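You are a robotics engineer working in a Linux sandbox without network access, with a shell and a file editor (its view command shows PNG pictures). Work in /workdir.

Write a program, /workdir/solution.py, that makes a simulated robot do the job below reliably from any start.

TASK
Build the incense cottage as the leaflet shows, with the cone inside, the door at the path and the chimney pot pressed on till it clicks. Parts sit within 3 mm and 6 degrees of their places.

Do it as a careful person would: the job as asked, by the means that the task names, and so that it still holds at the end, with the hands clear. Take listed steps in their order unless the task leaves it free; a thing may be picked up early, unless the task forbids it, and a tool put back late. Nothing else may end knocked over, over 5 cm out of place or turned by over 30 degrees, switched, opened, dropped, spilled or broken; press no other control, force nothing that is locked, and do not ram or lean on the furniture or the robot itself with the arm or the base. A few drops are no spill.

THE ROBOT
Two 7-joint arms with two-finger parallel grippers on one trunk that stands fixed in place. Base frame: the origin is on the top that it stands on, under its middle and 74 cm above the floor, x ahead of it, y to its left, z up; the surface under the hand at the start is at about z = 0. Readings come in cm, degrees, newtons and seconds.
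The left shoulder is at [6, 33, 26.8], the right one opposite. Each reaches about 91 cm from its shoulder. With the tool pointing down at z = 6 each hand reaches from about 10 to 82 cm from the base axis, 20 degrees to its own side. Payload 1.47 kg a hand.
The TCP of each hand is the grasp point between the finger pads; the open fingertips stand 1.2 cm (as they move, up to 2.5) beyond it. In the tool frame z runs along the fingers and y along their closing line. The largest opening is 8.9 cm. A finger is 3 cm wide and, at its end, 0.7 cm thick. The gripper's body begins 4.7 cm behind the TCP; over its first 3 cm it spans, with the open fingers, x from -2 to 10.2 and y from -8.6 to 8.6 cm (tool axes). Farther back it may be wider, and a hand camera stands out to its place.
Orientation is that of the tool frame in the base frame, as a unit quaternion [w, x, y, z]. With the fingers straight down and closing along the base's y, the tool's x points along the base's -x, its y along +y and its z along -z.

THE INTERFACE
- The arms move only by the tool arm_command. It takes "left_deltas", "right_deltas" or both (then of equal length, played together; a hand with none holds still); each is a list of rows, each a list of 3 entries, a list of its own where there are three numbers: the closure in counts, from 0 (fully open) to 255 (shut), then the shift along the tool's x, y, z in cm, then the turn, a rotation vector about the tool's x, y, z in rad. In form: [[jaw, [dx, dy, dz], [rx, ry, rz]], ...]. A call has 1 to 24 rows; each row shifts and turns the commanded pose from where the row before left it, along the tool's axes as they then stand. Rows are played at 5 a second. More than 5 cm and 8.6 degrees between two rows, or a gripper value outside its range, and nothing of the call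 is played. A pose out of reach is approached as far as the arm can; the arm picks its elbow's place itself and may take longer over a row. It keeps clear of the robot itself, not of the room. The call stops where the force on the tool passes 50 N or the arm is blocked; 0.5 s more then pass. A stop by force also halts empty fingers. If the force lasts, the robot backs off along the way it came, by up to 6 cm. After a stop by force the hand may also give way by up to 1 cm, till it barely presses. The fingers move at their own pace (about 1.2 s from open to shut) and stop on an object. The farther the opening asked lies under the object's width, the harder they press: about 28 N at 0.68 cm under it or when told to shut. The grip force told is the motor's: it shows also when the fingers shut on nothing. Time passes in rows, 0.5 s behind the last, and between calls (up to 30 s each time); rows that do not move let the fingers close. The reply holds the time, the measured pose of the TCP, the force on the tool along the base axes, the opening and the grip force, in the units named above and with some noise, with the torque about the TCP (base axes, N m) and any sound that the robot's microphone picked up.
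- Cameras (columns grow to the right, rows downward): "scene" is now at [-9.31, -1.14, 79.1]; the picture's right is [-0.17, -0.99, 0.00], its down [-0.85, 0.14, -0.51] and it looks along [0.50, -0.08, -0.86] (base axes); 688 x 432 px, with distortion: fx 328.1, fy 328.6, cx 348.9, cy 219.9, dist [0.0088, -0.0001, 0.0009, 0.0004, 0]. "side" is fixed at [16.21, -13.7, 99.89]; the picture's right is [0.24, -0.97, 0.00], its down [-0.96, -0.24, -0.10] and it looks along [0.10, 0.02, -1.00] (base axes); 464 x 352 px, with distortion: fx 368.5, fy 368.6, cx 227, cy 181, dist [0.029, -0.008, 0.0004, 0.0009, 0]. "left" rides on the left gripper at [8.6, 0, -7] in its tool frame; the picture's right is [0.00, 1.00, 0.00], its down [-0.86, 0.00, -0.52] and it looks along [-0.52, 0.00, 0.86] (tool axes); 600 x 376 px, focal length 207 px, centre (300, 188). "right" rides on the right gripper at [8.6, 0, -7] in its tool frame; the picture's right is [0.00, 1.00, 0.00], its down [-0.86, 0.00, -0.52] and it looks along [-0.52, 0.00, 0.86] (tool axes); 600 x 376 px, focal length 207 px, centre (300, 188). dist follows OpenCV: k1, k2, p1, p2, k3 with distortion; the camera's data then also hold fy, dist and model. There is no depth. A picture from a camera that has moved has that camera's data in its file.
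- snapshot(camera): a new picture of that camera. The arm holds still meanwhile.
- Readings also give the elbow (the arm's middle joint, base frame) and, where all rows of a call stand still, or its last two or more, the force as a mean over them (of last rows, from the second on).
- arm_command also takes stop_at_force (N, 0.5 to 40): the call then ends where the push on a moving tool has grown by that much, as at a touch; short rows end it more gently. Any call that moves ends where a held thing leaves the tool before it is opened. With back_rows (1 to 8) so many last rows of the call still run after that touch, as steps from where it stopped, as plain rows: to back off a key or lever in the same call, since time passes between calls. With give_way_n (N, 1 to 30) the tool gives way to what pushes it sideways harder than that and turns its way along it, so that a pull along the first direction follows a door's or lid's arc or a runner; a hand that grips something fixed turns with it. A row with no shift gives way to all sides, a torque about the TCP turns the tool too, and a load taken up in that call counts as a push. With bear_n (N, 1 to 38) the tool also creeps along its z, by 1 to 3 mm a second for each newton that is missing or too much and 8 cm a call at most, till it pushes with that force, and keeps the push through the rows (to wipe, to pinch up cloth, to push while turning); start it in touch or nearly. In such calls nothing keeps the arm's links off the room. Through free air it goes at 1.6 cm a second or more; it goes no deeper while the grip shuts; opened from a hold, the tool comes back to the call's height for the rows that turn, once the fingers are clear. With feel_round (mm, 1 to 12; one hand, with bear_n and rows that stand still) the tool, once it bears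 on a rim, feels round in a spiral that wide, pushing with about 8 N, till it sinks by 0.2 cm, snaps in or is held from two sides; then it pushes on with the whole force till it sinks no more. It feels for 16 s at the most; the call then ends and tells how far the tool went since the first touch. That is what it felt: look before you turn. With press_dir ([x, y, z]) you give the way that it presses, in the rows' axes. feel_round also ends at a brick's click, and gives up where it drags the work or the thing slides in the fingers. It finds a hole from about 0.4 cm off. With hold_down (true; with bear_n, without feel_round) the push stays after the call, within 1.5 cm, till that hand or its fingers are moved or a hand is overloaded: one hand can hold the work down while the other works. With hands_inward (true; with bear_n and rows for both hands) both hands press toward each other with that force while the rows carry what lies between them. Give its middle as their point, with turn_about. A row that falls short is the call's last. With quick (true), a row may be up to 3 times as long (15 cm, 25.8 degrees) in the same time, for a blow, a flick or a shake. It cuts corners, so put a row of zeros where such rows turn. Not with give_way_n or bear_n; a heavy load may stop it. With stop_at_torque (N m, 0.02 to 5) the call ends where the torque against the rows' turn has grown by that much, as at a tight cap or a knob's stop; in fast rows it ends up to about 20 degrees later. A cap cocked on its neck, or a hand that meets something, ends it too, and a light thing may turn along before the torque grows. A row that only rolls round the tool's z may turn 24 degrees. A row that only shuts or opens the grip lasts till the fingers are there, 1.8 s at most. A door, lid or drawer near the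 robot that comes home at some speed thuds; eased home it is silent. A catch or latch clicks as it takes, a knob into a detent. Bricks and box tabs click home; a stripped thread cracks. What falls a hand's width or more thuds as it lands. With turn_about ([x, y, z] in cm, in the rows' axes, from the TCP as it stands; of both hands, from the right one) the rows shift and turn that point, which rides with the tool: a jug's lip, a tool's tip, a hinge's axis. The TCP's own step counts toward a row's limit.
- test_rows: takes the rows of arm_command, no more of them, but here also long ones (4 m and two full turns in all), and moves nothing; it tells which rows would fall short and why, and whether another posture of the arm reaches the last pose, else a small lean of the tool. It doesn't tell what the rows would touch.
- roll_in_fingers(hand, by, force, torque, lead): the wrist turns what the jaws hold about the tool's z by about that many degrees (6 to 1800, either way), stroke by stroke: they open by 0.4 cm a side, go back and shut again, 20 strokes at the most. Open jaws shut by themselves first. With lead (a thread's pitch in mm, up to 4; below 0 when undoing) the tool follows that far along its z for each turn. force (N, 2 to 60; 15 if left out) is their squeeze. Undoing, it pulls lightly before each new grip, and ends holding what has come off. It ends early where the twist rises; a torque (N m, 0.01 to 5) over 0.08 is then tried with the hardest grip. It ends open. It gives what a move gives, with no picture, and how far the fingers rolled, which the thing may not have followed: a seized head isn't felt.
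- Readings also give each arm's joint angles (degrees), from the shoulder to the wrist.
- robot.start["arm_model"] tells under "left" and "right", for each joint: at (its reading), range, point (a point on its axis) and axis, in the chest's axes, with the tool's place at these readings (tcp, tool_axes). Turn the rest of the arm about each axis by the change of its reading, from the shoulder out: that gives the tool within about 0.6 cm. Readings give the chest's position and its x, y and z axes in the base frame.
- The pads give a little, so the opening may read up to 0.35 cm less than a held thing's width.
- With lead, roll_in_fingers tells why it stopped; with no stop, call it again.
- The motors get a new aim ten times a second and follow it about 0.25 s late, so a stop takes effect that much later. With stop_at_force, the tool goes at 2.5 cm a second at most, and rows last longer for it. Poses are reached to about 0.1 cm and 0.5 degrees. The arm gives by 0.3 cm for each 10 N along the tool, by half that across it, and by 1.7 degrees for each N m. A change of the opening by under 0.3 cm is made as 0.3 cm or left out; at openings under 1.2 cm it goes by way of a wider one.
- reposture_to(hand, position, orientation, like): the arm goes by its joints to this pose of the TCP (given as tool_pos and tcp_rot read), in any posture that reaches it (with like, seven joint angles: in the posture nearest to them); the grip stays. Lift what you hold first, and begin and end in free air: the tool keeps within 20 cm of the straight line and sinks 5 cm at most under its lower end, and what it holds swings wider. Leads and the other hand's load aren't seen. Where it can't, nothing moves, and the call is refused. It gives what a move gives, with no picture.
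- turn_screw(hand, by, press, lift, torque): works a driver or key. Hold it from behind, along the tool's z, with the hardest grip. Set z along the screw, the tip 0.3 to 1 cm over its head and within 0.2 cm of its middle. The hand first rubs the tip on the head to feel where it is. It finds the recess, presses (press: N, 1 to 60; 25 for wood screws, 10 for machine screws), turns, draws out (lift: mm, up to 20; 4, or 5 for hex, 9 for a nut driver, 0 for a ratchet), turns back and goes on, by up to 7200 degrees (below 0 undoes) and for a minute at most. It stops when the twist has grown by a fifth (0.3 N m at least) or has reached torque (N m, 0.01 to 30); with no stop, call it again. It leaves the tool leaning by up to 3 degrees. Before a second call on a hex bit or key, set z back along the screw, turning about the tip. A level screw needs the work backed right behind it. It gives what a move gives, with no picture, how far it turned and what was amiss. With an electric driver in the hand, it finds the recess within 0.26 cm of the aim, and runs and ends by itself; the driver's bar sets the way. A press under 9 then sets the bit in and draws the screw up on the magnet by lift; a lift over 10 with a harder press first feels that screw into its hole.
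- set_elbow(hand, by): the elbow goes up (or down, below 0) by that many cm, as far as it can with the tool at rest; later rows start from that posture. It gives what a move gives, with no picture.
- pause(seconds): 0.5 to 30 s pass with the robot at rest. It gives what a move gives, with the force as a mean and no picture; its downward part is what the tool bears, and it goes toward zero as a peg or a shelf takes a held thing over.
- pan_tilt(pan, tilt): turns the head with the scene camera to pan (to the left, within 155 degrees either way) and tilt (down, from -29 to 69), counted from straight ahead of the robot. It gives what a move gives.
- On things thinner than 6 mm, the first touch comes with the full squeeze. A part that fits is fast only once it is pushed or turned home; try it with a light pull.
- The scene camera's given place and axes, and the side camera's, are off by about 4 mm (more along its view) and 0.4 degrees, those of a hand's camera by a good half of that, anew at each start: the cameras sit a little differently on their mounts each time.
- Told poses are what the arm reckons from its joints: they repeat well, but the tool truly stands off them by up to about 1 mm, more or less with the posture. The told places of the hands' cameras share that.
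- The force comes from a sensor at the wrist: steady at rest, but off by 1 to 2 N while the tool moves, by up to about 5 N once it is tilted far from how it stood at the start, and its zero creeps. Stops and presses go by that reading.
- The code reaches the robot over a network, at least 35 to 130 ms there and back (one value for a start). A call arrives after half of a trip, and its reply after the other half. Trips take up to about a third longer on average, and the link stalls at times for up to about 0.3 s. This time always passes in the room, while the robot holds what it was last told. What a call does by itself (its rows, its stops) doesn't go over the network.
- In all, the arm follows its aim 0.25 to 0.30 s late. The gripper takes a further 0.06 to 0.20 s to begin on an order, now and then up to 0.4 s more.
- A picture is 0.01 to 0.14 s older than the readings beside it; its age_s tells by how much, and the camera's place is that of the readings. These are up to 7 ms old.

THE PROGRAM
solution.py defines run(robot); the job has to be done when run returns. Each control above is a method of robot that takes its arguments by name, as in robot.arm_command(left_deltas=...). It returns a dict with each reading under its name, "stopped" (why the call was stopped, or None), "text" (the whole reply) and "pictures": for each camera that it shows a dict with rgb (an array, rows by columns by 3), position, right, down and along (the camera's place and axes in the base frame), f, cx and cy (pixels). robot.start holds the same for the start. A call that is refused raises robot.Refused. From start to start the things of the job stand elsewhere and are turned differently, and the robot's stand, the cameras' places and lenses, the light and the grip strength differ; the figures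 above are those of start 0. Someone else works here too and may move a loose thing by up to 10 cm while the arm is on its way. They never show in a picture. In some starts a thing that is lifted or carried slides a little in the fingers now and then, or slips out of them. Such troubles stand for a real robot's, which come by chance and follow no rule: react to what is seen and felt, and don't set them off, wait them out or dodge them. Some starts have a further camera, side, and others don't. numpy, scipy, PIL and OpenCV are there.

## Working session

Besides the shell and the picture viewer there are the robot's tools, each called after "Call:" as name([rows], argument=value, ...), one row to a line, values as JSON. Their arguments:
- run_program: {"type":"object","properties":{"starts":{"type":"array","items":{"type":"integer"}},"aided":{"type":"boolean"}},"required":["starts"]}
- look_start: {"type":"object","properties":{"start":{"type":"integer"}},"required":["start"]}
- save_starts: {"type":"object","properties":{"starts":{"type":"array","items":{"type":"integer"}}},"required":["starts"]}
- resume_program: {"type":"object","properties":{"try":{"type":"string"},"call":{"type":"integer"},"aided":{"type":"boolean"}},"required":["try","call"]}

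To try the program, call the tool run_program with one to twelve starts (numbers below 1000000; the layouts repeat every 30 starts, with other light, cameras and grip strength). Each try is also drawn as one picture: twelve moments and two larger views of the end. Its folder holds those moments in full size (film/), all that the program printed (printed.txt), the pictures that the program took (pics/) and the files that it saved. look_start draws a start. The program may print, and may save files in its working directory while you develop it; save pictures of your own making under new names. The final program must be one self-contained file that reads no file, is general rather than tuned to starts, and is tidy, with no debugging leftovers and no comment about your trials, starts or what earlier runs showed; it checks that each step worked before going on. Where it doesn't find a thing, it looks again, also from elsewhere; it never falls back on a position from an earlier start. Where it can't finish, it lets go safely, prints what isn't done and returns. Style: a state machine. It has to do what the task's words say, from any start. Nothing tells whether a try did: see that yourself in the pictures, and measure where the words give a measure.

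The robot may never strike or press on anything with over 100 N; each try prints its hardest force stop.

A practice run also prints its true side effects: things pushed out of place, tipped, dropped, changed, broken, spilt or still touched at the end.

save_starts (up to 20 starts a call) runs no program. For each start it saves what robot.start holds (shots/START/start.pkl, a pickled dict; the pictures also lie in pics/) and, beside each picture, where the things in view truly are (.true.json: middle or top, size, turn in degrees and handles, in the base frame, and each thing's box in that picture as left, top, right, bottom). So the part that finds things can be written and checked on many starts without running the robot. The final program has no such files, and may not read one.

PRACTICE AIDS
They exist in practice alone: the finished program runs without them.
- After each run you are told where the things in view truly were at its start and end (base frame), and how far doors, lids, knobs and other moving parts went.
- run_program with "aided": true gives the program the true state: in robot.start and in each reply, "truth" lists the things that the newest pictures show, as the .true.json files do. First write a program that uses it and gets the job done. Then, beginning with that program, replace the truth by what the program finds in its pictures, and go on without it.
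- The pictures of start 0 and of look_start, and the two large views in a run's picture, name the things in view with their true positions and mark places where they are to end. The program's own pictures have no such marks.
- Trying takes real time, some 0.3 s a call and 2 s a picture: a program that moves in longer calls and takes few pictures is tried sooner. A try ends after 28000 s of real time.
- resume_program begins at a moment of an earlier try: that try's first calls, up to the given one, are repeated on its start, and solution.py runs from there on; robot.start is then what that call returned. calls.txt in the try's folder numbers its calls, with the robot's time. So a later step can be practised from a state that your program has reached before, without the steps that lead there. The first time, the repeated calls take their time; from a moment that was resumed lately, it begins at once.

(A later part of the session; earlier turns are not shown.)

Call:
run_program(starts=[1,2,3,4,5,6], aided=true)

```text
start 1: the program ran to its end; ended at 442 s after 229 calls; force stops 0; side effects: none; picture: runs/013_start1/film.png
truly, at the start (base frame, cm): cottage base middle [32.2, -13.9, 1.2], turned -87.0 degrees; door wall middle [21.7, 9.0, 4.9], turned -102.0 degrees; two-window wall middle [26.8, 7.9, 4.9], turned -102.0 degrees; end wall middle [43.1, -31.9, 4.9], turned -90.0 degrees; end wall middle [48.3, -31.9, 4.9], turned -90.0 degrees; tall fir middle [31.8, 6.9, 6.0], turned -102.0 degrees; short fir middle [37.9, -31.9, 4.5], turned -90.0 degrees; burner cup middle [15.1, -15.5, 1.1], turned 82.0 degrees; incense cone middle [39.8, 11.0, 1.7], turned 131.0 degrees; cottage roof middle [50.3, -5.6, 3.6], turned -89.0 degrees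; chimney pot middle [48.3, -20.7, 1.3], turned -28.0 degrees; mould divider middle [40.4, -53.5, 4.7], turned -90.0 degrees; mould divider middle [35.8, -53.5, 4.7], turned -90.0 degrees; mould divider middle [31.2, -53.5, 4.7], turned -90.0 degrees; wall rack middle [26.8, 7.9, 1.0], turned -102.0 degrees; mould divider middle [26.6, -53.5, 4.7], turned -90.0 degrees
truly, at the end (base frame, cm): cottage base middle [32.2, -13.9, 1.2], turned -87.0 degrees; door wall middle [29.9, -10.8, 5.3], turned 92.0 degrees; two-window wall middle [37.0, -10.5, 5.3], turned 93.0 degrees; end wall middle [33.2, -5.9, 5.3], turned -177.0 degrees; end wall middle [33.7, -15.4, 5.3], turned 3.0 degrees; tall fir middle [36.5, -20.5, 6.4], turned 93.0 degrees; short fir middle [30.0, -21.6, 4.9], turned -88.0 degrees; burner cup middle [33.5, -10.7, 2.6], turned -2.0 degrees; incense cone middle [33.5, -10.6, 4.7], turned -111.0 degrees; cottage roof middle [33.4, -10.6, 12.0], turned 93.0 degrees; chimney pot middle [33.4, -10.6, 15.9], turned -39.0 degrees; vanity slab middle [36.0, 49.0, 1.0], turned -90.0 degrees; panel rack middle [43.1, -31.9, 1.0], turned -90.0 degrees; cotton jar middle [37.0, 32.5, 2.5], turned -90.0 degrees; toothbrush tumbler middle [47.0, 32.5, 3.9], turned -90.0 degrees; soap grid middle [26.5, 30.5, 1.1], turned -90.0 degrees
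.9, -31.9, 4.5], -90.0, 0, 'in tool', [-0.07, 0.01, 9.52])
    measured [ 0.075  0.029 -0.   ] 1.18
 374.8   389    64 take short fir right
    picture 43 ([37.9, -31.9, 4.5], -90.0, 0, 'in tool', [-0.02, 0.01, 2.63])
    measured [-0.001  0.033 -0.042] 0.15
    gripped 0.91 [-0.2, 0.4, 0.2] [-0.048 -0.031  0.105]
 382.6   394    64 carry short fir right
 385.1   397    64 align short fir right
    picture 44 ([30.0, -21.7, 7.3], -87.0, 0, 'in tool', [0.01, 0.01, 2.71])
    host base True [ 0.038  0.005 -0.059] 0.09
    in hand [ 0.23  -0.007 -0.026] [ 0.01  2.27 -0.04] 0.87
    in hand [0.    0.004 0.074] [ 0.    0.   -0.03] 0.89
    in hand [0.    0.005 0.   ] [ 0.   -0.   -0.03] 0.73
 386.6   399    64 insert short fir right
    insert True short 0.651 xy [-0.044 -0.077 -0.651] [-0.1, 0.1, -0.3] [-0.03, 0.02, 0.01]
    !! arm_command {'stopped': 'stopped in row 3 (right hand): it sank and bears again, or is held from two sides; the commanded pose is now t', 'the right tool went since the first touch': [-0.28, 0.09, 0.01]}
    felt short 0.021 xy [-0.138  0.198 -0.02 ]
 398.9   417    64 release short fir right
    picture 45 ([30.0, -21.6, 4.9], -88.0, 0, 'in tool', [0.08, 0.1, 8.35])
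    verify (True, True) [0.05 0.98] 0.9
 402.1   420    64 choose short fir right
 402.1   420    64 plan tall fir right
    option right 0.0 tilt 0 rolls 204.0 70.0 True
 402.1   421    64 approach tall fir right
    picture 46 ([31.8, 6.9, 6.0], -102.0, 0, 'in tool', [-0.09, -0.16, 9.67])
    measured [-0.042 -0.187 -0.   ] 1.17
 411.0   425    65 take tall fir right
    picture 47 ([31.8, 6.9, 6.0], -102.0, 0, 'in tool', [0.05, -0.1, 2.68])
    measured [-0.06  -0.068 -0.114] 1.97
    gripped 0.91 [0.1, 0.0, 0.2] [0.02  0.019 0.007]
 420.9   432    65 carry tall fir right
 429.4   440    65 align tall fir right
    picture 48 ([36.5, -20.6, 9.0], 93.0, 0, 'in tool', [0.11, -0.04, 2.67])
    host base True [0.008 0.054 0.035] 0.1
    in hand [-0.207 -0.026  0.05 ] [ 0.    2.74 -0.05] 0.89
    in hand [ 0.    -0.025 -0.172] [ 0.    0.   -0.05] 0.89
    in hand [-0.    -0.026 -0.   ] [ 0.   -0.   -0.04] 0.89
 430.9   442    65 insert tall fir right
    insert True short -0.099 xy [-0.038 -0.044  0.099] [-0.4, 0.3, 0.4] [-0.06, -0.01, 0.01]
 436.1   448    65 release tall fir right
    picture 49 ([36.5, -20.5, 6.4], 93.0, 0, 'in tool', [0.13, 0.02, 9.57])
    verify (True, True) [0.05 0.  ] 0.92
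 439.4   452    65 choose tall fir right
 439.4   452    65 finish None right

start 2: the program ran to its end; ended at 354 s after 209 calls; force stops 0; side effects: none; picture: runs/013_start2/film.png
truly, at the start (base frame, cm): cottage base middle [35.9, -18.5, 1.2], turned -87.0 degrees; door wall middle [24.7, 2.4, 4.9], turned -74.0 degrees; two-window wall middle [29.7, 3.8, 4.9], turned -74.0 degrees; end wall middle [35.2, -38.2, 4.9], turned -90.0 degrees; end wall middle [40.4, -38.2, 4.9], turned -90.0 degrees; tall fir middle [34.7, 5.2, 6.0], turned -74.0 degrees; short fir middle [30.0, -38.2, 4.5], turned -90.0 degrees; burner cup middle [22.4, -37.6, 1.1], turned 13.0 degrees; incense cone middle [21.3, -19.7, 1.7], turned -161.0 degrees; cottage roof middle [50.5, -13.0, 3.6], turned -90.0 degrees; chimney pot middle [48.7, -26.4, 1.3], turned -113.0 degrees; mould divider middle [35.8, -58.5, 4.7], turned -90.0 degrees; mould divider middle [40.4, -58.5, 4.7], turned -90.0 degrees; mould divider middle [31.2, -58.5, 4.7], turned -90.0 degrees; mould divider middle [26.6, -58.5, 4.7], turned -90.0 degrees; divider rack middle [33.5, -58.5, 1.0], turned -90.0 degrees
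truly, at the end (base frame, cm): cottage base middle [35.9, -18.5, 1.2], turned -87.0 degrees; door wall middle [33.6, -15.4, 5.3], turned 93.0 degrees; two-window wall middle [40.7, -15.0, 5.3], turned 93.0 degrees; end wall middle [36.8, -10.4, 5.3], turned 3.0 degrees; end wall middle [37.3, -20.0, 5.3], turned 3.0 degrees; tall fir middle [40.3, -25.1, 6.4], turned -87.0 degrees; short fir middle [33.8, -26.3, 4.9], turned -87.0 degrees; burner cup middle [37.2, -15.2, 2.6], turned -73.0 degrees; incense cone middle [37.2, -15.2, 4.7], turned -106.0 degrees; cottage roof middle [37.2, -15.1, 12.0], turned 92.0 degrees; chimney pot middle [37.2, -15.1, 16.0], turned -131.0 degrees; vanity slab middle [36.0, 44.0, 1.0], turned -90.0 degrees; panel rack middle [35.2, -38.2, 1.0], turned -90.0 degrees; cottage leaflet middle [64.9, -17.0, 13.3], turned -90.0 degrees; cotton jar middle [37.0, 27.5, 2.5], turned -90.0 degrees; bathroom set leaflet middle [64.4, 44.0, 13.3], turned -90.0 degrees
ure 37 ([30.0, -38.2, 4.5], -90.0, 0, 'in tool', [0.06, -0.0, 9.68])
    measured [ 0.009 -0.088 -0.   ] 0.79
 303.0   292    14 take short fir right
    picture 38 ([30.0, -38.2, 4.5], -90.0, 0, 'in tool', [0.01, -0.07, 2.66])
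    measured [ 0.02   0.033 -0.06 ] 0.47
    gripped 0.92 [0.1, -0.1, 0.1] [-0.015  0.01   0.058]
 310.1   297    15 carry short fir right
 312.5   299    15 align short fir right
    picture 39 ([33.9, -26.2, 7.3], -88.0, 0, 'in tool', [0.03, -0.08, 2.66])
    host base True [-0.022  0.002 -0.012] 0.03
    in hand [0.243 0.027 0.019] [-0.    4.01 -0.02] 0.85
    in hand [0.    0.03  0.009] [-0.  0.  0.] 0.85
    in hand [0.    0.031 0.   ] [-0. -0. -0.] 0.84
 313.8   301    15 insert short fir right
    insert True short 0.804 xy [-0.005 -0.029 -0.803] [-2.6, -1.0, 6.6] [-0.04, 0.29, 0.01]
    !! arm_command {'stopped': 'stopped in row 3 (right hand): it sank and bears again, or is held from two sides; the commanded pose is now t', 'the right tool went since the first touch': [-0.13, -0.05, -0.77]}
    felt short 0.024 xy [ 0.052  0.086 -0.024]
 320.8   310    15 release short fir right
    picture 40 ([33.8, -26.3, 4.9], -87.0, 0, 'in tool', [0.08, -0.09, 8.36])
    verify (True, True) [0.09 0.49] 0.99
 323.9   313    15 choose short fir right
 323.9   313    15 plan tall fir right
    option right 0.0 tilt 0 rolls 52.0 80.0 True
 323.9   314    15 approach tall fir right
    picture 41 ([34.7, 5.2, 6.0], -74.0, 0, 'in tool', [-0.07, 0.07, 9.88])
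    measured [-0.083 -0.011 -0.   ] 1.0
 330.0   317    15 take tall fir right
    picture 42 ([34.7, 5.2, 6.0], -74.0, 0, 'in tool', [0.03, 0.0, 2.87])
    measured [-0.009  0.028 -0.114] 0.4
    gripped 0.92 [0.1, -0.1, 0.1] [0.01  0.059 0.069]
 337.7   323    15 carry tall fir right
 342.6   327    15 align tall fir right
    picture 43 ([40.4, -25.2, 8.8], -87.0, 0, 'in tool', [0.1, -0.08, 2.9])
    host base True [-0.052 -0.007 -0.015] 0.18
    in hand [-0.051 -0.046  0.077] [ 0.    1.2  -0.03] 0.97
    in hand [ 0.    -0.046 -0.   ] [ 0.    0.   -0.01] 0.96
    in hand [ 0.    -0.046 -0.   ] [ 0.    0.   -0.01] 0.96
 343.9   329    15 insert tall fir right
    insert True short -0.007 xy [ 0.013 -0.013  0.007] [-0.3, 0.5, 0.3] [-0.01, 0.01, -0.01]
 348.6   334    15 release tall fir right
    picture 44 ([40.3, -25.1, 6.4], -87.0, 0, 'in tool', [0.09, -0.07, 9.77])
    verify (True, True) [0.06 1.18] 0.99
 352.0   339    15 choose tall fir right
 352.0   339    15 finish None right

start 3: the program ran to its end; ended at 460 s after 238 calls; force stops 0; side effects: none; picture: runs/013_start3/film.png
truly, at the start (base frame, cm): cottage base middle [30.3, -12.0, 1.2], turned -92.0 degrees; door wall middle [18.3, 11.3, 4.9], turned -96.0 degrees; two-window wall middle [23.4, 10.8, 4.9], turned -96.0 degrees; end wall middle [33.0, -32.7, 4.9], turned -80.0 degrees; end wall middle [38.2, -31.9, 4.9], turned -80.0 degrees; tall fir middle [28.6, 10.2, 6.0], turned -96.0 degrees; short fir middle [27.9, -33.6, 4.5], turned -80.0 degrees; burner cup middle [16.7, -7.0, 1.1], turned 45.0 degrees; incense cone middle [10.6, -9.3, 1.7], turned 85.0 degrees; cottage roof middle [44.6, -7.2, 3.6], turned -92.0 degrees; chimney pot middle [43.7,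 -19.5, 1.3], turned 19.0 degrees; cottage leaflet middle [59.9, -12.0, 13.3], turned -90.0 degrees; mould divider middle [35.4, -53.5, 4.7], turned -90.0 degrees; mould divider middle [30.8, -53.5, 4.7], turned -90.0 degrees; mould divider middle [26.2, -53.5, 4.7], turned -90.0 degrees; wall rack middle [23.4, 10.8, 1.0], turned -96.0 degrees
truly, at the end (base frame, cm): cottage base middle [30.3, -12.0, 1.2], turned -92.0 degrees; door wall middle [28.3, -8.6, 5.3], turned -92.0 degrees; two-window wall middle [35.4, -8.9, 5.3], turned 88.0 degrees; end wall middle [32.0, -4.0, 5.3], turned -2.0 degrees; end wall middle [31.7, -13.6, 5.3], turned -2.0 degrees; tall fir middle [34.0, -18.9, 6.4], turned 86.0 degrees; short fir middle [27.5, -19.5, 4.9], turned -93.0 degrees; burner cup middle [31.8, -8.8, 2.6], turned -47.0 degrees; incense cone middle [31.8, -8.8, 4.7], turned -7.0 degrees; cottage roof middle [31.9, -8.8, 12.0], turned 88.0 degrees; chimney pot middle [31.9, -8.8, 16.0], turned 49.0 degrees; vanity slab middle [31.0, 49.0, 1.0], turned -90.0 degrees; panel rack middle [33.0, -32.7, 1.0], turned -80.0 degrees; bathroom set leaflet middle [59.4, 49.0, 13.3], turned -90.0 degrees; toothbrush tumbler middle [42.0, 32.5, 3.9], turned -90.0 degrees; cotton jar middle [32.0, 32.5, 2.5], turned -90.0 degrees
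80.0, 0, 'in tool', [-0.09, 0.07, 9.52])
    measured [-0.061 -0.017 -0.   ] 0.4
 401.8   407    68 take short fir right
    picture 46 ([27.9, -33.6, 4.5], -80.0, 0, 'in tool', [-0.01, 0.02, 2.59])
    measured [ 0.012 -0.014  0.06 ] 0.05
    gripped 0.91 [0.5, -0.5, 0.1] [ 0.008 -0.015  0.011]
 409.3   412    69 carry short fir right
 412.0   414    69 align short fir right
    picture 47 ([27.4, -19.4, 7.3], -92.0, 0, 'in tool', [0.1, 0.06, 2.58])
    recognise pale 0.72
    host base True [-0.023  0.015  0.009] 0.01
    in hand [0.232 0.021 0.037] [ 0.   4.4 -0. ] 0.78
    in hand [0.    0.024 0.003] [ 0.    0.   -0.01] 0.85
    in hand [0.    0.024 0.   ] [ 0.    0.   -0.01] 0.88
 413.4   416    69 insert short fir right
    insert True short 0.003 xy [ 0.027 -0.035 -0.003] [0.2, -0.8, 1.1] [0.04, 0.08, 0.0]
 418.4   422    69 release short fir right
    picture 48 ([27.5, -19.5, 4.9], -93.0, 0, 'in tool', [0.07, -0.02, 8.27])
    verify (True, True) [0.06 0.35] 0.94
 421.4   424    69 choose short fir right
 421.4   424    69 plan tall fir right
    option right 0.0 tilt 0 rolls 202.0 61.0 True
 421.4   425    69 approach tall fir right
    picture 49 ([28.6, 10.2, 6.0], -96.0, 0, 'in tool', [-0.01, -0.13, 9.78])
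    measured [-0.025  0.042 -0.   ] 2.97
 430.3   430    69 take tall fir right
    picture 50 ([28.6, 10.2, 6.0], -96.0, 0, 'in tool', [-0.11, -0.01, 2.82])
    measured [ 0.025 -0.053  0.008] 1.85
    gripped 0.91 [-0.1, -0.3, 0.6] [-0.067  0.02  -0.054]
 438.5   435    69 carry tall fir right
 447.5   444    69 align tall fir right
    picture 51 ([34.0, -19.0, 8.8], 86.0, 0, 'in tool', [0.06, -0.02, 2.8])
    host base True [ 0.004  0.001 -0.018] 0.1
    in hand [0.027 0.024 0.006] [-0.02  0.68  0.05] 0.9
    in hand [ 0.     0.026 -0.006] [-0.    0.    0.05] 0.91
    in hand [ 0.     0.026 -0.   ] [-0.    0.    0.05] 0.91
 448.9   446    69 insert tall fir right
    insert True short 0.724 xy [ 0.005 -0.036 -0.724] [0.0, -0.4, 0.5] [0.04, 0.08, 0.0]
    !! arm_command {'stopped': 'stopped in row 3 (right hand): it sank and bears again, or is held from two sides; the commanded pose is now t', 'the right tool went since the first touch': [-0.04, -0.02, -0.71]}
    felt short 0.004 xy [ 0.02   0.012 -0.004]
 455.1   454    69 release tall fir right
    picture 52 ([34.0, -18.9, 6.4], 86.0, 0, 'in tool', [0.02, 0.0, 9.68])
    verify (True, True) [0.07 0.56] 0.95
 458.4   458    70 choose tall fir right
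 458.4   458    70 finish None right

start 4: the program ran to its end; ended at 226 s after 125 calls; force stops 0; side effects: none; picture: runs/013_start4/film.png
truly, at the start (base frame, cm): cottage base middle [32.7, -11.6, 1.2], turned -92.0 degrees; door wall middle [36.7, 8.1, 4.9], turned -100.0 degrees; two-window wall middle [41.9, 7.2, 4.9], turned -100.0 degrees; end wall middle [33.9, -31.9, 4.9], turned -86.0 degrees; end wall middle [39.1, -31.5, 4.9], turned -86.0 degrees; tall fir middle [47.0, 6.3, 6.0], turned -100.0 degrees; short fir middle [28.7, -32.3, 4.5], turned -86.0 degrees; burner cup middle [19.6, -23.0, 1.1], turned -82.0 degrees; incense cone middle [15.5, -4.6, 1.7], turned -162.0 degrees; cottage roof middle [47.7, -16.1, 3.6], turned -89.0 degrees; chimney pot middle [48.1, -31.1, 1.3], turned 37.0 degrees; mould divider middle [40.4, -53.5, 4.7], turned -90.0 degrees; cottage leaflet middle [64.3, -12.4, 13.3], turned -89.0 degrees; mould divider middle [35.8, -53.5, 4.7], turned -90.0 degrees; mould divider middle [31.2, -53.5, 4.7], turned -90.0 degrees; wall rack middle [41.9, 7.2, 1.0], turned -100.0 degrees
truly, at the end (base frame, cm): cottage base middle [32.7, -11.6, 1.2], turned -92.0 degrees; door wall middle [36.7, 8.1, 4.9], turned -100.0 degrees; two-window wall middle [37.7, -8.7, 5.3], turned 89.0 degrees; end wall middle [34.4, -3.7, 5.3], turned -2.0 degrees; end wall middle [35.1, -32.0, 2.5], turned -84.0 degrees; tall fir middle [47.0, 6.3, 6.0], turned -100.0 degrees; short fir middle [28.3, -32.2, 4.5], turned -87.0 degrees; burner cup middle [34.2, -8.5, 2.6], turned -172.0 degrees; incense cone middle [34.3, -8.4, 4.7], turned -115.0 degrees; cottage roof middle [47.7, -16.1, 3.6], turned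 -89.0 degrees; chimney pot middle [48.1, -31.1, 1.3], turned 37.0 degrees; vanity slab middle [36.0, 49.0, 1.0], turned -90.0 degrees; cottage leaflet middle [64.3, -12.4, 13.3], turned -89.0 degrees; cotton jar middle [37.0, 32.5, 2.5], turned -90.0 degrees; toothbrush tumbler middle [47.0, 32.5, 3.9], turned -90.0 degrees; wall rack middle [41.9, 7.2, 1.0], turned -100.0 degrees
   recognise pale 0.41
    recognise pale 0.4
    recognise pale 0.36
    recognise pale 0.33
    picture 25 ([35.1, -32.0, 2.5], -84.0, 90, 'in tool', [-2.31, -7.81, 30.43])
    recognise pale 0.18
    recognise pale 0.34
    recognise pale 0.24
    recognise pale 0.01
    recognise pale 0.0
    recognise pale 0.0
    recognise pale 0.55
        base (32.66 -11.60 0.02 yaw -92.2 tilt 0.0)
        rack (41.79 7.33 -0.03 yaw 80.0 tilt 0.0)
        rack (33.36 -31.91 -0.04 yaw 93.1 tilt 0.0)
        inner end wall (54.48 1.43 2.01 yaw 90.4 tilt 0.0)
        door wall (36.70 8.23 2.06 yaw 80.5 tilt 0.0)
        roof (47.60 -16.03 0.11 yaw 91.2 tilt 0.0)
        chimney pot (48.05 -31.07 0.09 yaw 0.4 tilt 0.0)
        short fir (28.24 -32.14 2.01 yaw 89.8 tilt 0.0)
        tall fir (46.93 6.36 2.05 yaw 80.9 tilt 0.0)
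        leaflet 55.066326844066616
 205.5   207    17 choose inner end wall right
 205.5   207    17 plan inner end wall right
    option right 3.8 tilt 0 rolls 55.0 143.0 True
 205.5   209    17 approach inner end wall right
    picture 26 ([34.4, -3.7, 5.3], -2.0, 0, 'in tool', [5.13, 20.13, 10.21])
    recognise pale 0.33
 218.8   214    17 find_parts inner end wall right
    recognise tan 0.0
    recognise tan 0.32
    recognise tan 0.09
    recognise tan 0.06
    recognise pale 0.33
    recognise pale 0.06
    recognise pale 0.0
    recognise pale 0.0
    recognise pale 0.0
    recognise pale 0.0
    recognise pale 0.55
    recognise red 0.0
    recognise orange 0.0
    recognise green 0.0
    recognise green 0.0
    recognise green 0.0
    recognise green 0.0
    recognise green 0.0
    recognise green 0.0
    recognise green 0.0
    recognise green 0.0
    recognise green 0.0
    picture 27 ([34.4, -3.7, 5.3], -2.0, 0, 'in tool', [-5.7, -8.28, 27.7])
        base (32.66 -11.60 0.02 yaw -92.2 tilt 0.0)
        rack (41.81 7.35 -0.03 yaw 79.9 tilt 0.0)
        rack (33.37 -31.93 -0.06 yaw 93.1 tilt 0.0)
        inner end wall (56.10 5.76 2.02 yaw 67.6 tilt 0.0)
        door wall (36.70 8.19 2.06 yaw 80.3 tilt 0.0)
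        roof (47.60 -16.05 0.16 yaw 91.2 tilt 0.0)
        chimney pot (48.06 -31.08 0.07 yaw 1.0 tilt 0.0)
        short fir (28.22 -32.16 2.00 yaw 90.3 tilt 0.0)
        tall fir (47.01 6.30 2.05 yaw 82.2 tilt 0.0)
        leaflet 55.066326844066616
 224.6   218    18 choose inner end wall right
 224.6   218    18 plan inner end wall right
Not done: no hand reaches the inner end wall
 224.6   218    18 finish inner end wall right

start 5: the program ran to its end; ended at 203 s after 116 calls; force stops 0; side effects: cottage side2 is still touched; picture: runs/013_start5/film.png
truly, at the start (base frame, cm): cottage base middle [32.1, -12.4, 1.2], turned -88.0 degrees; door wall middle [27.4, 8.7, 4.9], turned -67.0 degrees; two-window wall middle [32.2, 10.7, 4.9], turned -67.0 degrees; end wall middle [33.2, -32.6, 4.9], turned -95.0 degrees; end wall middle [38.4, -33.0, 4.9], turned -95.0 degrees; tall fir middle [37.0, 12.8, 6.0], turned -67.0 degrees; short fir middle [28.0, -32.1, 4.5], turned -95.0 degrees; burner cup middle [48.9, 12.1, 1.1], turned -178.0 degrees; incense cone middle [46.4, -25.6, 1.7], turned 50.0 degrees; cottage roof middle [48.8, -6.4, 3.6], turned -105.0 degrees; chimney pot middle [51.3, -21.9, 1.3], turned 104.0 degrees; mould divider middle [40.4, -53.5, 4.7], turned -90.0 degrees; mould divider middle [35.8, -53.5, 4.7], turned -90.0 degrees; mould divider middle [31.2, -53.5, 4.7], turned -90.0 degrees; divider rack middle [33.5, -53.5, 1.0], turned -90.0 degrees; panel rack middle [33.2, -32.6, 1.0], turned -95.0 degrees
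truly, at the end (base frame, cm): cottage base middle [32.1, -12.4, 1.2], turned -88.0 degrees; door wall middle [27.4, 8.7, 4.9], turned -67.0 degrees; two-window wall middle [37.0, -9.1, 5.3], turned -88.0 degrees; end wall middle [33.3, -4.4, 5.3], turned -177.0 degrees; end wall middle [33.5, -13.8, 29.6], turned 2.0 degrees; tall fir middle [37.0, 12.8, 6.0], turned -67.0 degrees; short fir middle [28.0, -32.1, 4.5], turned -95.0 degrees; burner cup middle [33.4, -9.1, 2.6], turned 174.0 degrees; incense cone middle [33.3, -9.0, 4.7], turned 136.0 degrees; cottage roof middle [48.8, -6.4, 3.6], turned -105.0 degrees; chimney pot middle [51.3, -21.9, 1.3], turned 104.0 degrees; vanity slab middle [36.0, 49.0, 1.0], turned -90.0 degrees; cotton jar middle [37.0, 32.5, 2.5], turned -90.0 degrees; toothbrush tumbler middle [47.0, 32.5, 3.9], turned -90.0 degrees; panel rack middle [33.2, -32.6, 1.0], turned -95.0 degrees; soap grid middle [26.5, 30.5, 1.1], turned -90.0 degrees
.    0.21] 0.79
    in hand [0.    0.006 0.   ] [-0.01  0.    0.18] 0.79
 151.0   127    10 insert outer end wall right
    insert True short 0.055 xy [ 0.013  0.044 -0.055] [-0.2, -0.1, 0.6] [-0.03, 0.01, -0.02]
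 162.6   140    10 release outer end wall right
    picture 20 ([33.3, -4.4, 5.3], -177.0, 0, 'in tool', [0.11, -0.03, 8.73])
    verify (True, True) [0.04 0.1 ] 0.94
 165.8   143    10 choose outer end wall right
 165.8   143    10 plan inner end wall right
    option right 0.5 tilt 0 rolls 85.0 147.0 True
 165.8   143    10 approach inner end wall right
    picture 21 ([38.4, -33.0, 4.9], -95.0, 0, 'in tool', [0.03, -0.19, 10.45])
    measured [ 0.046  0.034 -0.   ] 0.11
 171.1   146    10 take inner end wall right
    picture 22 ([38.4, -33.0, 4.9], -95.0, 0, 'in tool', [0.01, -0.09, 3.49])
    measured [-0.011  0.023 -0.012] 0.08
    gripped 0.88 [0.3, 0.2, 0.1] [-0.027 -0.026 -0.002]
 178.6   152    10 carry inner end wall right
 183.1   158    10 align inner end wall right
    picture 23 ([33.6, -13.9, 13.9], 2.0, 1, 'in tool', [0.02, -0.05, 3.5])
    host base True [ 0.036 -0.027  0.037] 0.03
    in hand [ 0.072  0.076 -0.029] [ 0.06 -0.04 -0.09] 0.83
    in hand [0.    0.075 0.053] [ 0.01 -0.   -0.09] 0.81
    in hand [0.    0.076 0.   ] [ 0.01 -0.   -0.1 ] 0.81
 184.5   160    10 insert inner end wall right
    insert True short 6.594 xy [ 0.102 -0.009 -6.593] [-0.2, -0.1, 0.4] [-0.1, -0.06, -0.02]
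 189.0   166    10 align inner end wall right
    picture 24 ([33.6, -13.9, 13.8], 3.0, 0, 'in tool', [0.03, -0.04, 3.52])
    host base True [-0.022  0.016  0.016] 0.02
    in hand [-0.269 -0.02   0.182] [ 0.08 -1.43  0.22] 0.93
    in hand [ 0.    -0.02   0.003] [ 0.   -0.01  0.12] 0.87
    in hand [ 0.   -0.02  0.  ] [ 0.   -0.01  0.12] 0.87
 190.4   168    10 insert inner end wall right
    insert True short 6.607 xy [ 0.126 -0.031 -6.607] [-0.1, 0.0, 0.1] [-0.04, -0.05, -0.01]
 194.8   174    10 align inner end wall right
    picture 25 ([33.5, -13.9, 13.8], 3.0, 0, 'in tool', [-0.04, -0.02, 3.55])
    host base True [ 0.015 -0.009 -0.01 ] 0.04
    in hand [0.021 0.035 0.034] [ 0.03 -0.11  0.05] 0.84
    in hand [0.    0.036 0.057] [ 0.   -0.01  0.06] 0.84
    in hand [0.    0.039 0.   ] [ 0.01 -0.    0.02] 0.77
 196.2   176    10 insert inner end wall right
    insert True short 6.587 xy [ 0.072 -0.041 -6.586] [-0.2, 0.1, 0.6] [-0.05, -0.03, -0.02]
Not done: the inner end wall does not go in
 200.6   182    10 finish inner end wall right

start 6: the program ran to its end; ended at 475 s after 236 calls; force stops 0; side effects: none; picture: runs/013_start6/film.png
truly, at the start (base frame, cm): cottage base middle [29.0, -12.0, 1.2], turned -90.0 degrees; door wall middle [27.8, 13.4, 4.9], turned -124.0 degrees; two-window wall middle [32.1, 10.4, 4.9], turned -124.0 degrees; end wall middle [31.6, -32.8, 4.9], turned -83.0 degrees; end wall middle [36.7, -32.2, 4.9], turned -83.0 degrees; tall fir middle [36.4, 7.5, 6.0], turned -124.0 degrees; short fir middle [26.4, -33.5, 4.5], turned -83.0 degrees; burner cup middle [7.7, -20.2, 1.1], turned 150.0 degrees; incense cone middle [13.6, -3.5, 1.7], turned 84.0 degrees; cottage roof middle [45.5,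 -8.0, 3.6], turned -90.0 degrees; chimney pot middle [46.6, -25.7, 1.3], turned -1.0 degrees; cottage leaflet middle [59.9, -12.0, 13.3], turned -90.0 degrees; mould divider middle [35.4, -53.5, 4.7], turned -90.0 degrees; mould divider middle [30.8, -53.5, 4.7], turned -90.0 degrees; wall rack middle [32.1, 10.4, 1.0], turned -124.0 degrees; divider rack middle [28.5, -53.5, 1.0], turned -90.0 degrees
truly, at the end (base frame, cm): cottage base middle [29.0, -12.0, 1.2], turned -90.0 degrees; door wall middle [26.9, -8.8, 5.3], turned -90.0 degrees; two-window wall middle [34.1, -8.8, 5.3], turned 90.0 degrees; end wall middle [30.4, -4.1, 5.3], turned -180.0 degrees; end wall middle [30.4, -14.2, 5.3], turned 0.0 degrees; tall fir middle [33.0, -18.8, 6.4], turned 90.0 degrees; short fir middle [26.5, -19.7, 4.9], turned -90.0 degrees; burner cup middle [30.4, -8.8, 2.6], turned 141.0 degrees; incense cone middle [30.5, -8.7, 4.7], turned -146.0 degrees; cottage roof middle [30.8, -10.1, 12.0], turned 88.0 degrees; chimney pot middle [30.8, -10.1, 16.0], turned -105.0 degrees; vanity slab middle [31.0, 49.0, 1.0], turned -90.0 degrees; bathroom set leaflet middle [59.4, 49.0, 13.3], turned -90.0 degrees; panel rack middle [31.5, -32.8, 1.0], turned -83.0 degrees; toothbrush tumbler middle [42.0, 32.5, 3.9], turned -90.0 degrees; cotton jar middle [32.0, 32.5, 2.5], turned -90.0 degrees
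 4.5], -83.0, 0, 'in tool', [-0.11, 0.03, 9.49])
    measured [-0.071  0.08  -0.   ] 0.0
 416.1   446    40 take short fir right
    picture 43 ([26.4, -33.5, 4.5], -83.0, 0, 'in tool', [0.05, 0.01, 2.57])
    measured [-0.003  0.011  0.005] 0.14
    gripped 0.93 [-0.2, 0.3, 0.2] [-0.007  0.026  0.045]
 423.6   451    40 carry short fir right
 426.3   453    40 align short fir right
    picture 44 ([26.5, -19.7, 7.3], -90.0, 1, 'in tool', [0.09, 0.04, 2.57])
    recognise pale 0.67
    host base True [-0.051  0.03   0.014] 0.09
    in hand [ 0.233  0.025 -0.082] [-0.02  3.11  0.03] 0.9
    in hand [ 0.     0.011 -0.036] [-0.  0.  0.] 0.89
    in hand [0.    0.011 0.   ] [-0.  0.  0.] 0.84
 427.7   455    40 insert short fir right
    insert True short 0.678 xy [-0.01  -0.042 -0.678] [0.0, 0.4, 0.7] [-0.06, 0.07, 0.0]
    !! arm_command {'stopped': 'stopped in row 3 (right hand): it sank and bears again, or is held from two sides; the commanded pose is now t', 'the right tool went since the first touch': [-0.05, -0.04, -0.71]}
    felt short -0.062 xy [0.046 0.008 0.063]
 434.3   463    40 release short fir right
    picture 45 ([26.5, -19.7, 4.9], -90.0, 0, 'in tool', [0.05, 0.07, 8.25])
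    verify (True, True) [0.05 1.68] 0.99
 437.4   466    40 choose short fir right
 437.4   466    40 plan tall fir right
    option right 0.0 tilt 0 rolls 184.0 62.0 True
 437.4   467    41 approach tall fir right
    picture 46 ([36.4, 7.5, 6.0], -124.0, 0, 'in tool', [0.06, 0.08, 9.9])
    measured [ 0.057 -0.056 -0.   ] 0.76
 445.7   471    41 take tall fir right
    picture 47 ([36.4, 7.5, 6.0], -124.0, 0, 'in tool', [-0.05, 0.03, 2.85])
    measured [-0.076 -0.038 -0.023] 1.1
    gripped 0.88 [0.1, 0.0, 0.0] [0.01  0.058 0.005]
 455.4   477    41 carry tall fir right
 462.7   484    41 align tall fir right
    picture 48 ([33.0, -18.8, 8.7], 90.0, 0, 'in tool', [0.06, -0.03, 2.86])
    host base True [-0.004  0.     0.017] 0.11
    in hand [-0.127 -0.085  0.049] [ 0.02  1.05 -0.06] 0.95
    in hand [-0.    -0.082 -0.085] [ 0.   -0.   -0.04] 0.95
    in hand [ 0.    -0.083  0.   ] [ 0.   -0.   -0.04] 0.83
 464.1   486    41 insert tall fir right
    insert True short -0.041 xy [-0.007  0.013  0.041] [0.1, -0.2, 0.8] [-0.01, 0.04, 0.0]
 469.2   491    41 release tall fir right
    picture 49 ([33.0, -18.8, 6.4], 90.0, 0, 'in tool', [0.11, 0.05, 9.75])
    verify (True, True) [0.07 0.29] 0.97
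 472.5   494    41 choose tall fir right
 472.5   494    41 finish None right
```

```bash
cd /workdir; for s in 1 2 3 4 5 6; do echo "=== $s"; grep -E "calibrated|LOST|failed|!!|insert (True|False)|press [0-9]|verify|Not done| find_parts|option" runs/013_start$s/printed.txt | grep -v -E "insert True short -?0\.[01]|verify \(True, True\) \[0\.[01]|option right [0-3]\.. tilt 0.*True" | sed -e "s/'stopped': 'stopped in row 3 (right hand): it sank and bears again, or is held from two sides; the commanded pose is now t', 'the right tool went since the first touch'/FEEL/" | cut -c1-170; done
```

```text
=== 1
    calibrated right [ 0.043  0.061 -0.068  0.002  0.002 -0.   ] [163.0868  160.79968 153.02614] 1.0
  34.5    20     1 find_parts None right
    option right 1.9 tilt -15 rolls 176.0 122.0 True
    option right 8.6 tilt 0 rolls 195.0 57.0 True
    press 14 [ 0.22  0.17 -0.07] 0.27252419802696404 [-2.2, -1.9, 13.3] None
    !! arm_command {'heard': 'snap'}
    press 22 [ 0.15  0.2  -0.53] 0.4848677114777624 [-3.1, -1.8, 19.5] snap
    travel failed None 0.9343428052091243 0.48432885479628257
    insert True short 0.651 xy [-0.044 -0.077 -0.651] [-0.1, 0.1, -0.3] [-0.03, 0.02, 0.01]
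    !! arm_command {FEEL: [-0.28, 0.09, 0.01]}
=== 2
    calibrated right [ 0.06  -0.068  0.075 -0.001 -0.002 -0.001] [149.37306 155.05469 151.91084] 1.0
  33.1    19     1 find_parts None right
    option right 6.6 tilt -15 rolls 220.0 113.0 True
    option right 2.7 tilt -15 rolls 178.0 235.0 True
    option right 8.7 tilt 0 rolls 228.0 66.0 True
    insert True short 0.535 xy [ 0.033  0.001 -0.535] [-0.4, -0.1, 0.6] [-0.04, 0.01, -0.01]
    !! arm_command {FEEL: [-0.36, 0.05, -0.84]}
    insert True short 0.686 xy [ 0.009  0.038 -0.686] [-0.5, -0.1, 0.1] [-0.02, 0.04, 0.0]
    !! arm_command {FEEL: [-0.14, -0.09, -0.74]}
    press 14 [0.15 0.05 0.05] 0.7526367515664051 [-2.2, -1.5, 14.2] None
    press 22 [ 0.21  0.09 -0.42] 1.0101360054261843 [-2.3, -0.1, 16.7] None
    press 30 [ 0.33  0.13 -0.6 ] 0.9456621364626552 [-3.2, -1.7, 29.4] None
    press 38 [ 0.34  0.13 -0.61] 1.1001775261957032 [-3.9, -2.1, 37.3] None
    travel failed None 1.9546741823164342 0.9734603469186571
    insert True short 0.804 xy [-0.005 -0.029 -0.803] [-2.6, -1.0, 6.6] [-0.04, 0.29, 0.01]
    !! arm_command {FEEL: [-0.13, -0.05, -0.77]}
=== 3
    calibrated right [-0.056 -0.036 -0.387  0.002  0.001  0.001] [174.64432 166.29358 152.67511] 1.0
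  34.2    20     1 find_parts None right
 108.2   132    55 find_parts burner cup right
    option right 2.8 tilt -15 rolls 115.0 54.0 True
    option right 8.7 tilt 15 rolls 198.0 236.0 True
    option right 8.9 tilt 0 rolls 196.0 48.0 True
    press 14 [0.15 0.02 0.06] 0.41114195364368894 [-2.1, -0.9, 12.3] None
    press 22 [ 0.19  0.05 -0.32] 0.5481723183114264 [-2.2, -2.3, 18.2] None
    press 30 [ 0.27  0.08 -0.52] 0.4878007598342295 [-3.3, -3.8, 29.9] None
    press 38 [ 0.1   0.07 -0.54] 0.5746890658712088 [-5.3, -1.6, 37.5] None
    travel failed None 2.1289174264710247 0.5844735366038906
 383.6   392    65 find_parts short fir right
    insert True short 0.724 xy [ 0.005 -0.036 -0.724] [0.0, -0.4, 0.5] [0.04, 0.08, 0.0]
    !! arm_command {FEEL: [-0.04, -0.02, -0.71]}
=== 4
    calibrated right [ 0.224  0.275  0.513  0.006 -0.001 -0.001] [176.07639 175.86658 169.50052] 0.9974811083123426
  33.6    20     1 find_parts None right
    option right 3.5 tilt -15 rolls 181.0 96.0 True
    verify (True, False) [0.04 0.06] 0.47
    option right 8.8 tilt 0 rolls 212.0 50.0 True
    insert True short 0.704 xy [-0.008 -0.021 -0.704] [-0.1, 0.0, -0.6] [-0.03, -0.02, 0.0]
    !! arm_command {'the right tool went since the first touch': [-0.12, -0.1, -0.04]}
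    insert True short 6.583 xy [ 0.108  0.116 -6.583] [-0.4, 0.6, 0.8] [0.01, -0.06, 0.01]
    !! arm_command {'stopped': 'stopped in row 4 (right hand): the held thing left the tool; the commanded pose is now the measured one'}
    travel failed stopped in row 4 (right hand): the held thing left the tool; the commanded pose is now the measured one 18.892839455516143 84.5034040297655
    LOST inner end wall [ 38.66 -31.49  18.25]
 195.5   194    11 find_parts inner end wall right
 218.8   214    17 find_parts inner end wall right
Not done: no hand reaches the inner end wall
=== 5
    calibrated right [ 0.052 -0.077 -0.311 -0.003 -0.001 -0.001] [138.87535 137.02995 130.84326] 1.0
  34.7    20     1 find_parts None right
    option right 8.4 tilt -15 rolls 60.0 63.0 True
    insert True short 6.594 xy [ 0.102 -0.009 -6.593] [-0.2, -0.1, 0.4] [-0.1, -0.06, -0.02]
    insert True short 6.607 xy [ 0.126 -0.031 -6.607] [-0.1, 0.0, 0.1] [-0.04, -0.05, -0.01]
    insert True short 6.587 xy [ 0.072 -0.041 -6.586] [-0.2, 0.1, 0.6] [-0.05, -0.03, -0.02]
Not done: the inner end wall does not go in
=== 6
    calibrated right [ 0.268 -0.073 -0.777  0.002 -0.004 -0.003] [177.6423  173.19827 168.61801] 1.0
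  34.9    20     1 find_parts None right
    option left 6.5 tilt 0 rolls 86.0 70.0 False
    option left 6.5 tilt 0 rolls 266.0 150.0 False
    option right 7.0 tilt -30 rolls 168.0 184.0 True
    option right 2.6 tilt -15 rolls 95.0 235.0 True
    option right 8.9 tilt 0 rolls 177.0 50.0 True
    insert True short 0.667 xy [ 0.025  0.017 -0.667] [-0.3, -0.1, -0.7] [-0.05, -0.02, 0.01]
    !! arm_command {FEEL: [-0.38, -0.28, 0.03]}
    insert True short 0.725 xy [ 0.022 -0.037 -0.724] [-0.2, 0.0, -0.7] [-0.02, 0.0, 0.01]
    !! arm_command {FEEL: [0.02, -0.18, 0.0]}
    insert True short 0.64 xy [-0.022 -0.05  -0.64 ] [-0.3, 0.4, -1.1] [-0.08, -0.01, 0.01]
    !! arm_command {'the right tool went since the first touch': [-0.15, -0.3, -0.01]}
    travel failed None 0.8385903465931065 0.8634775965161625
    press 14 [0.07 0.04 0.02] 0.4498534423412651 [-2.0, -3.3, 13.5] None
    press 22 [ 0.17  0.1  -0.48] 0.8979522580202415 [-0.8, -0.2, 16.4] None
    press 30 [ 0.13  0.08 -0.64] 1.1787208871696884 [-1.1, -2.5, 28.4] None
    press 38 [ 0.14  0.08 -0.64] 1.1787208871696884 [-2.1, -1.5, 36.7] None
    verify (True, True) [0.   0.03] 0.89
    option right 4.7 tilt 0 rolls 98.0 57.0 True
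    travel failed None 1.8514502746526877 1.3083735917474708
    option right 4.7 tilt 0 rolls 98.0 57.0 True
    insert True short 0.678 xy [-0.01  -0.042 -0.678] [0.0, 0.4, 0.7] [-0.06, 0.07, 0.0]
    !! arm_command {FEEL: [-0.05, -0.04, -0.71]}
```

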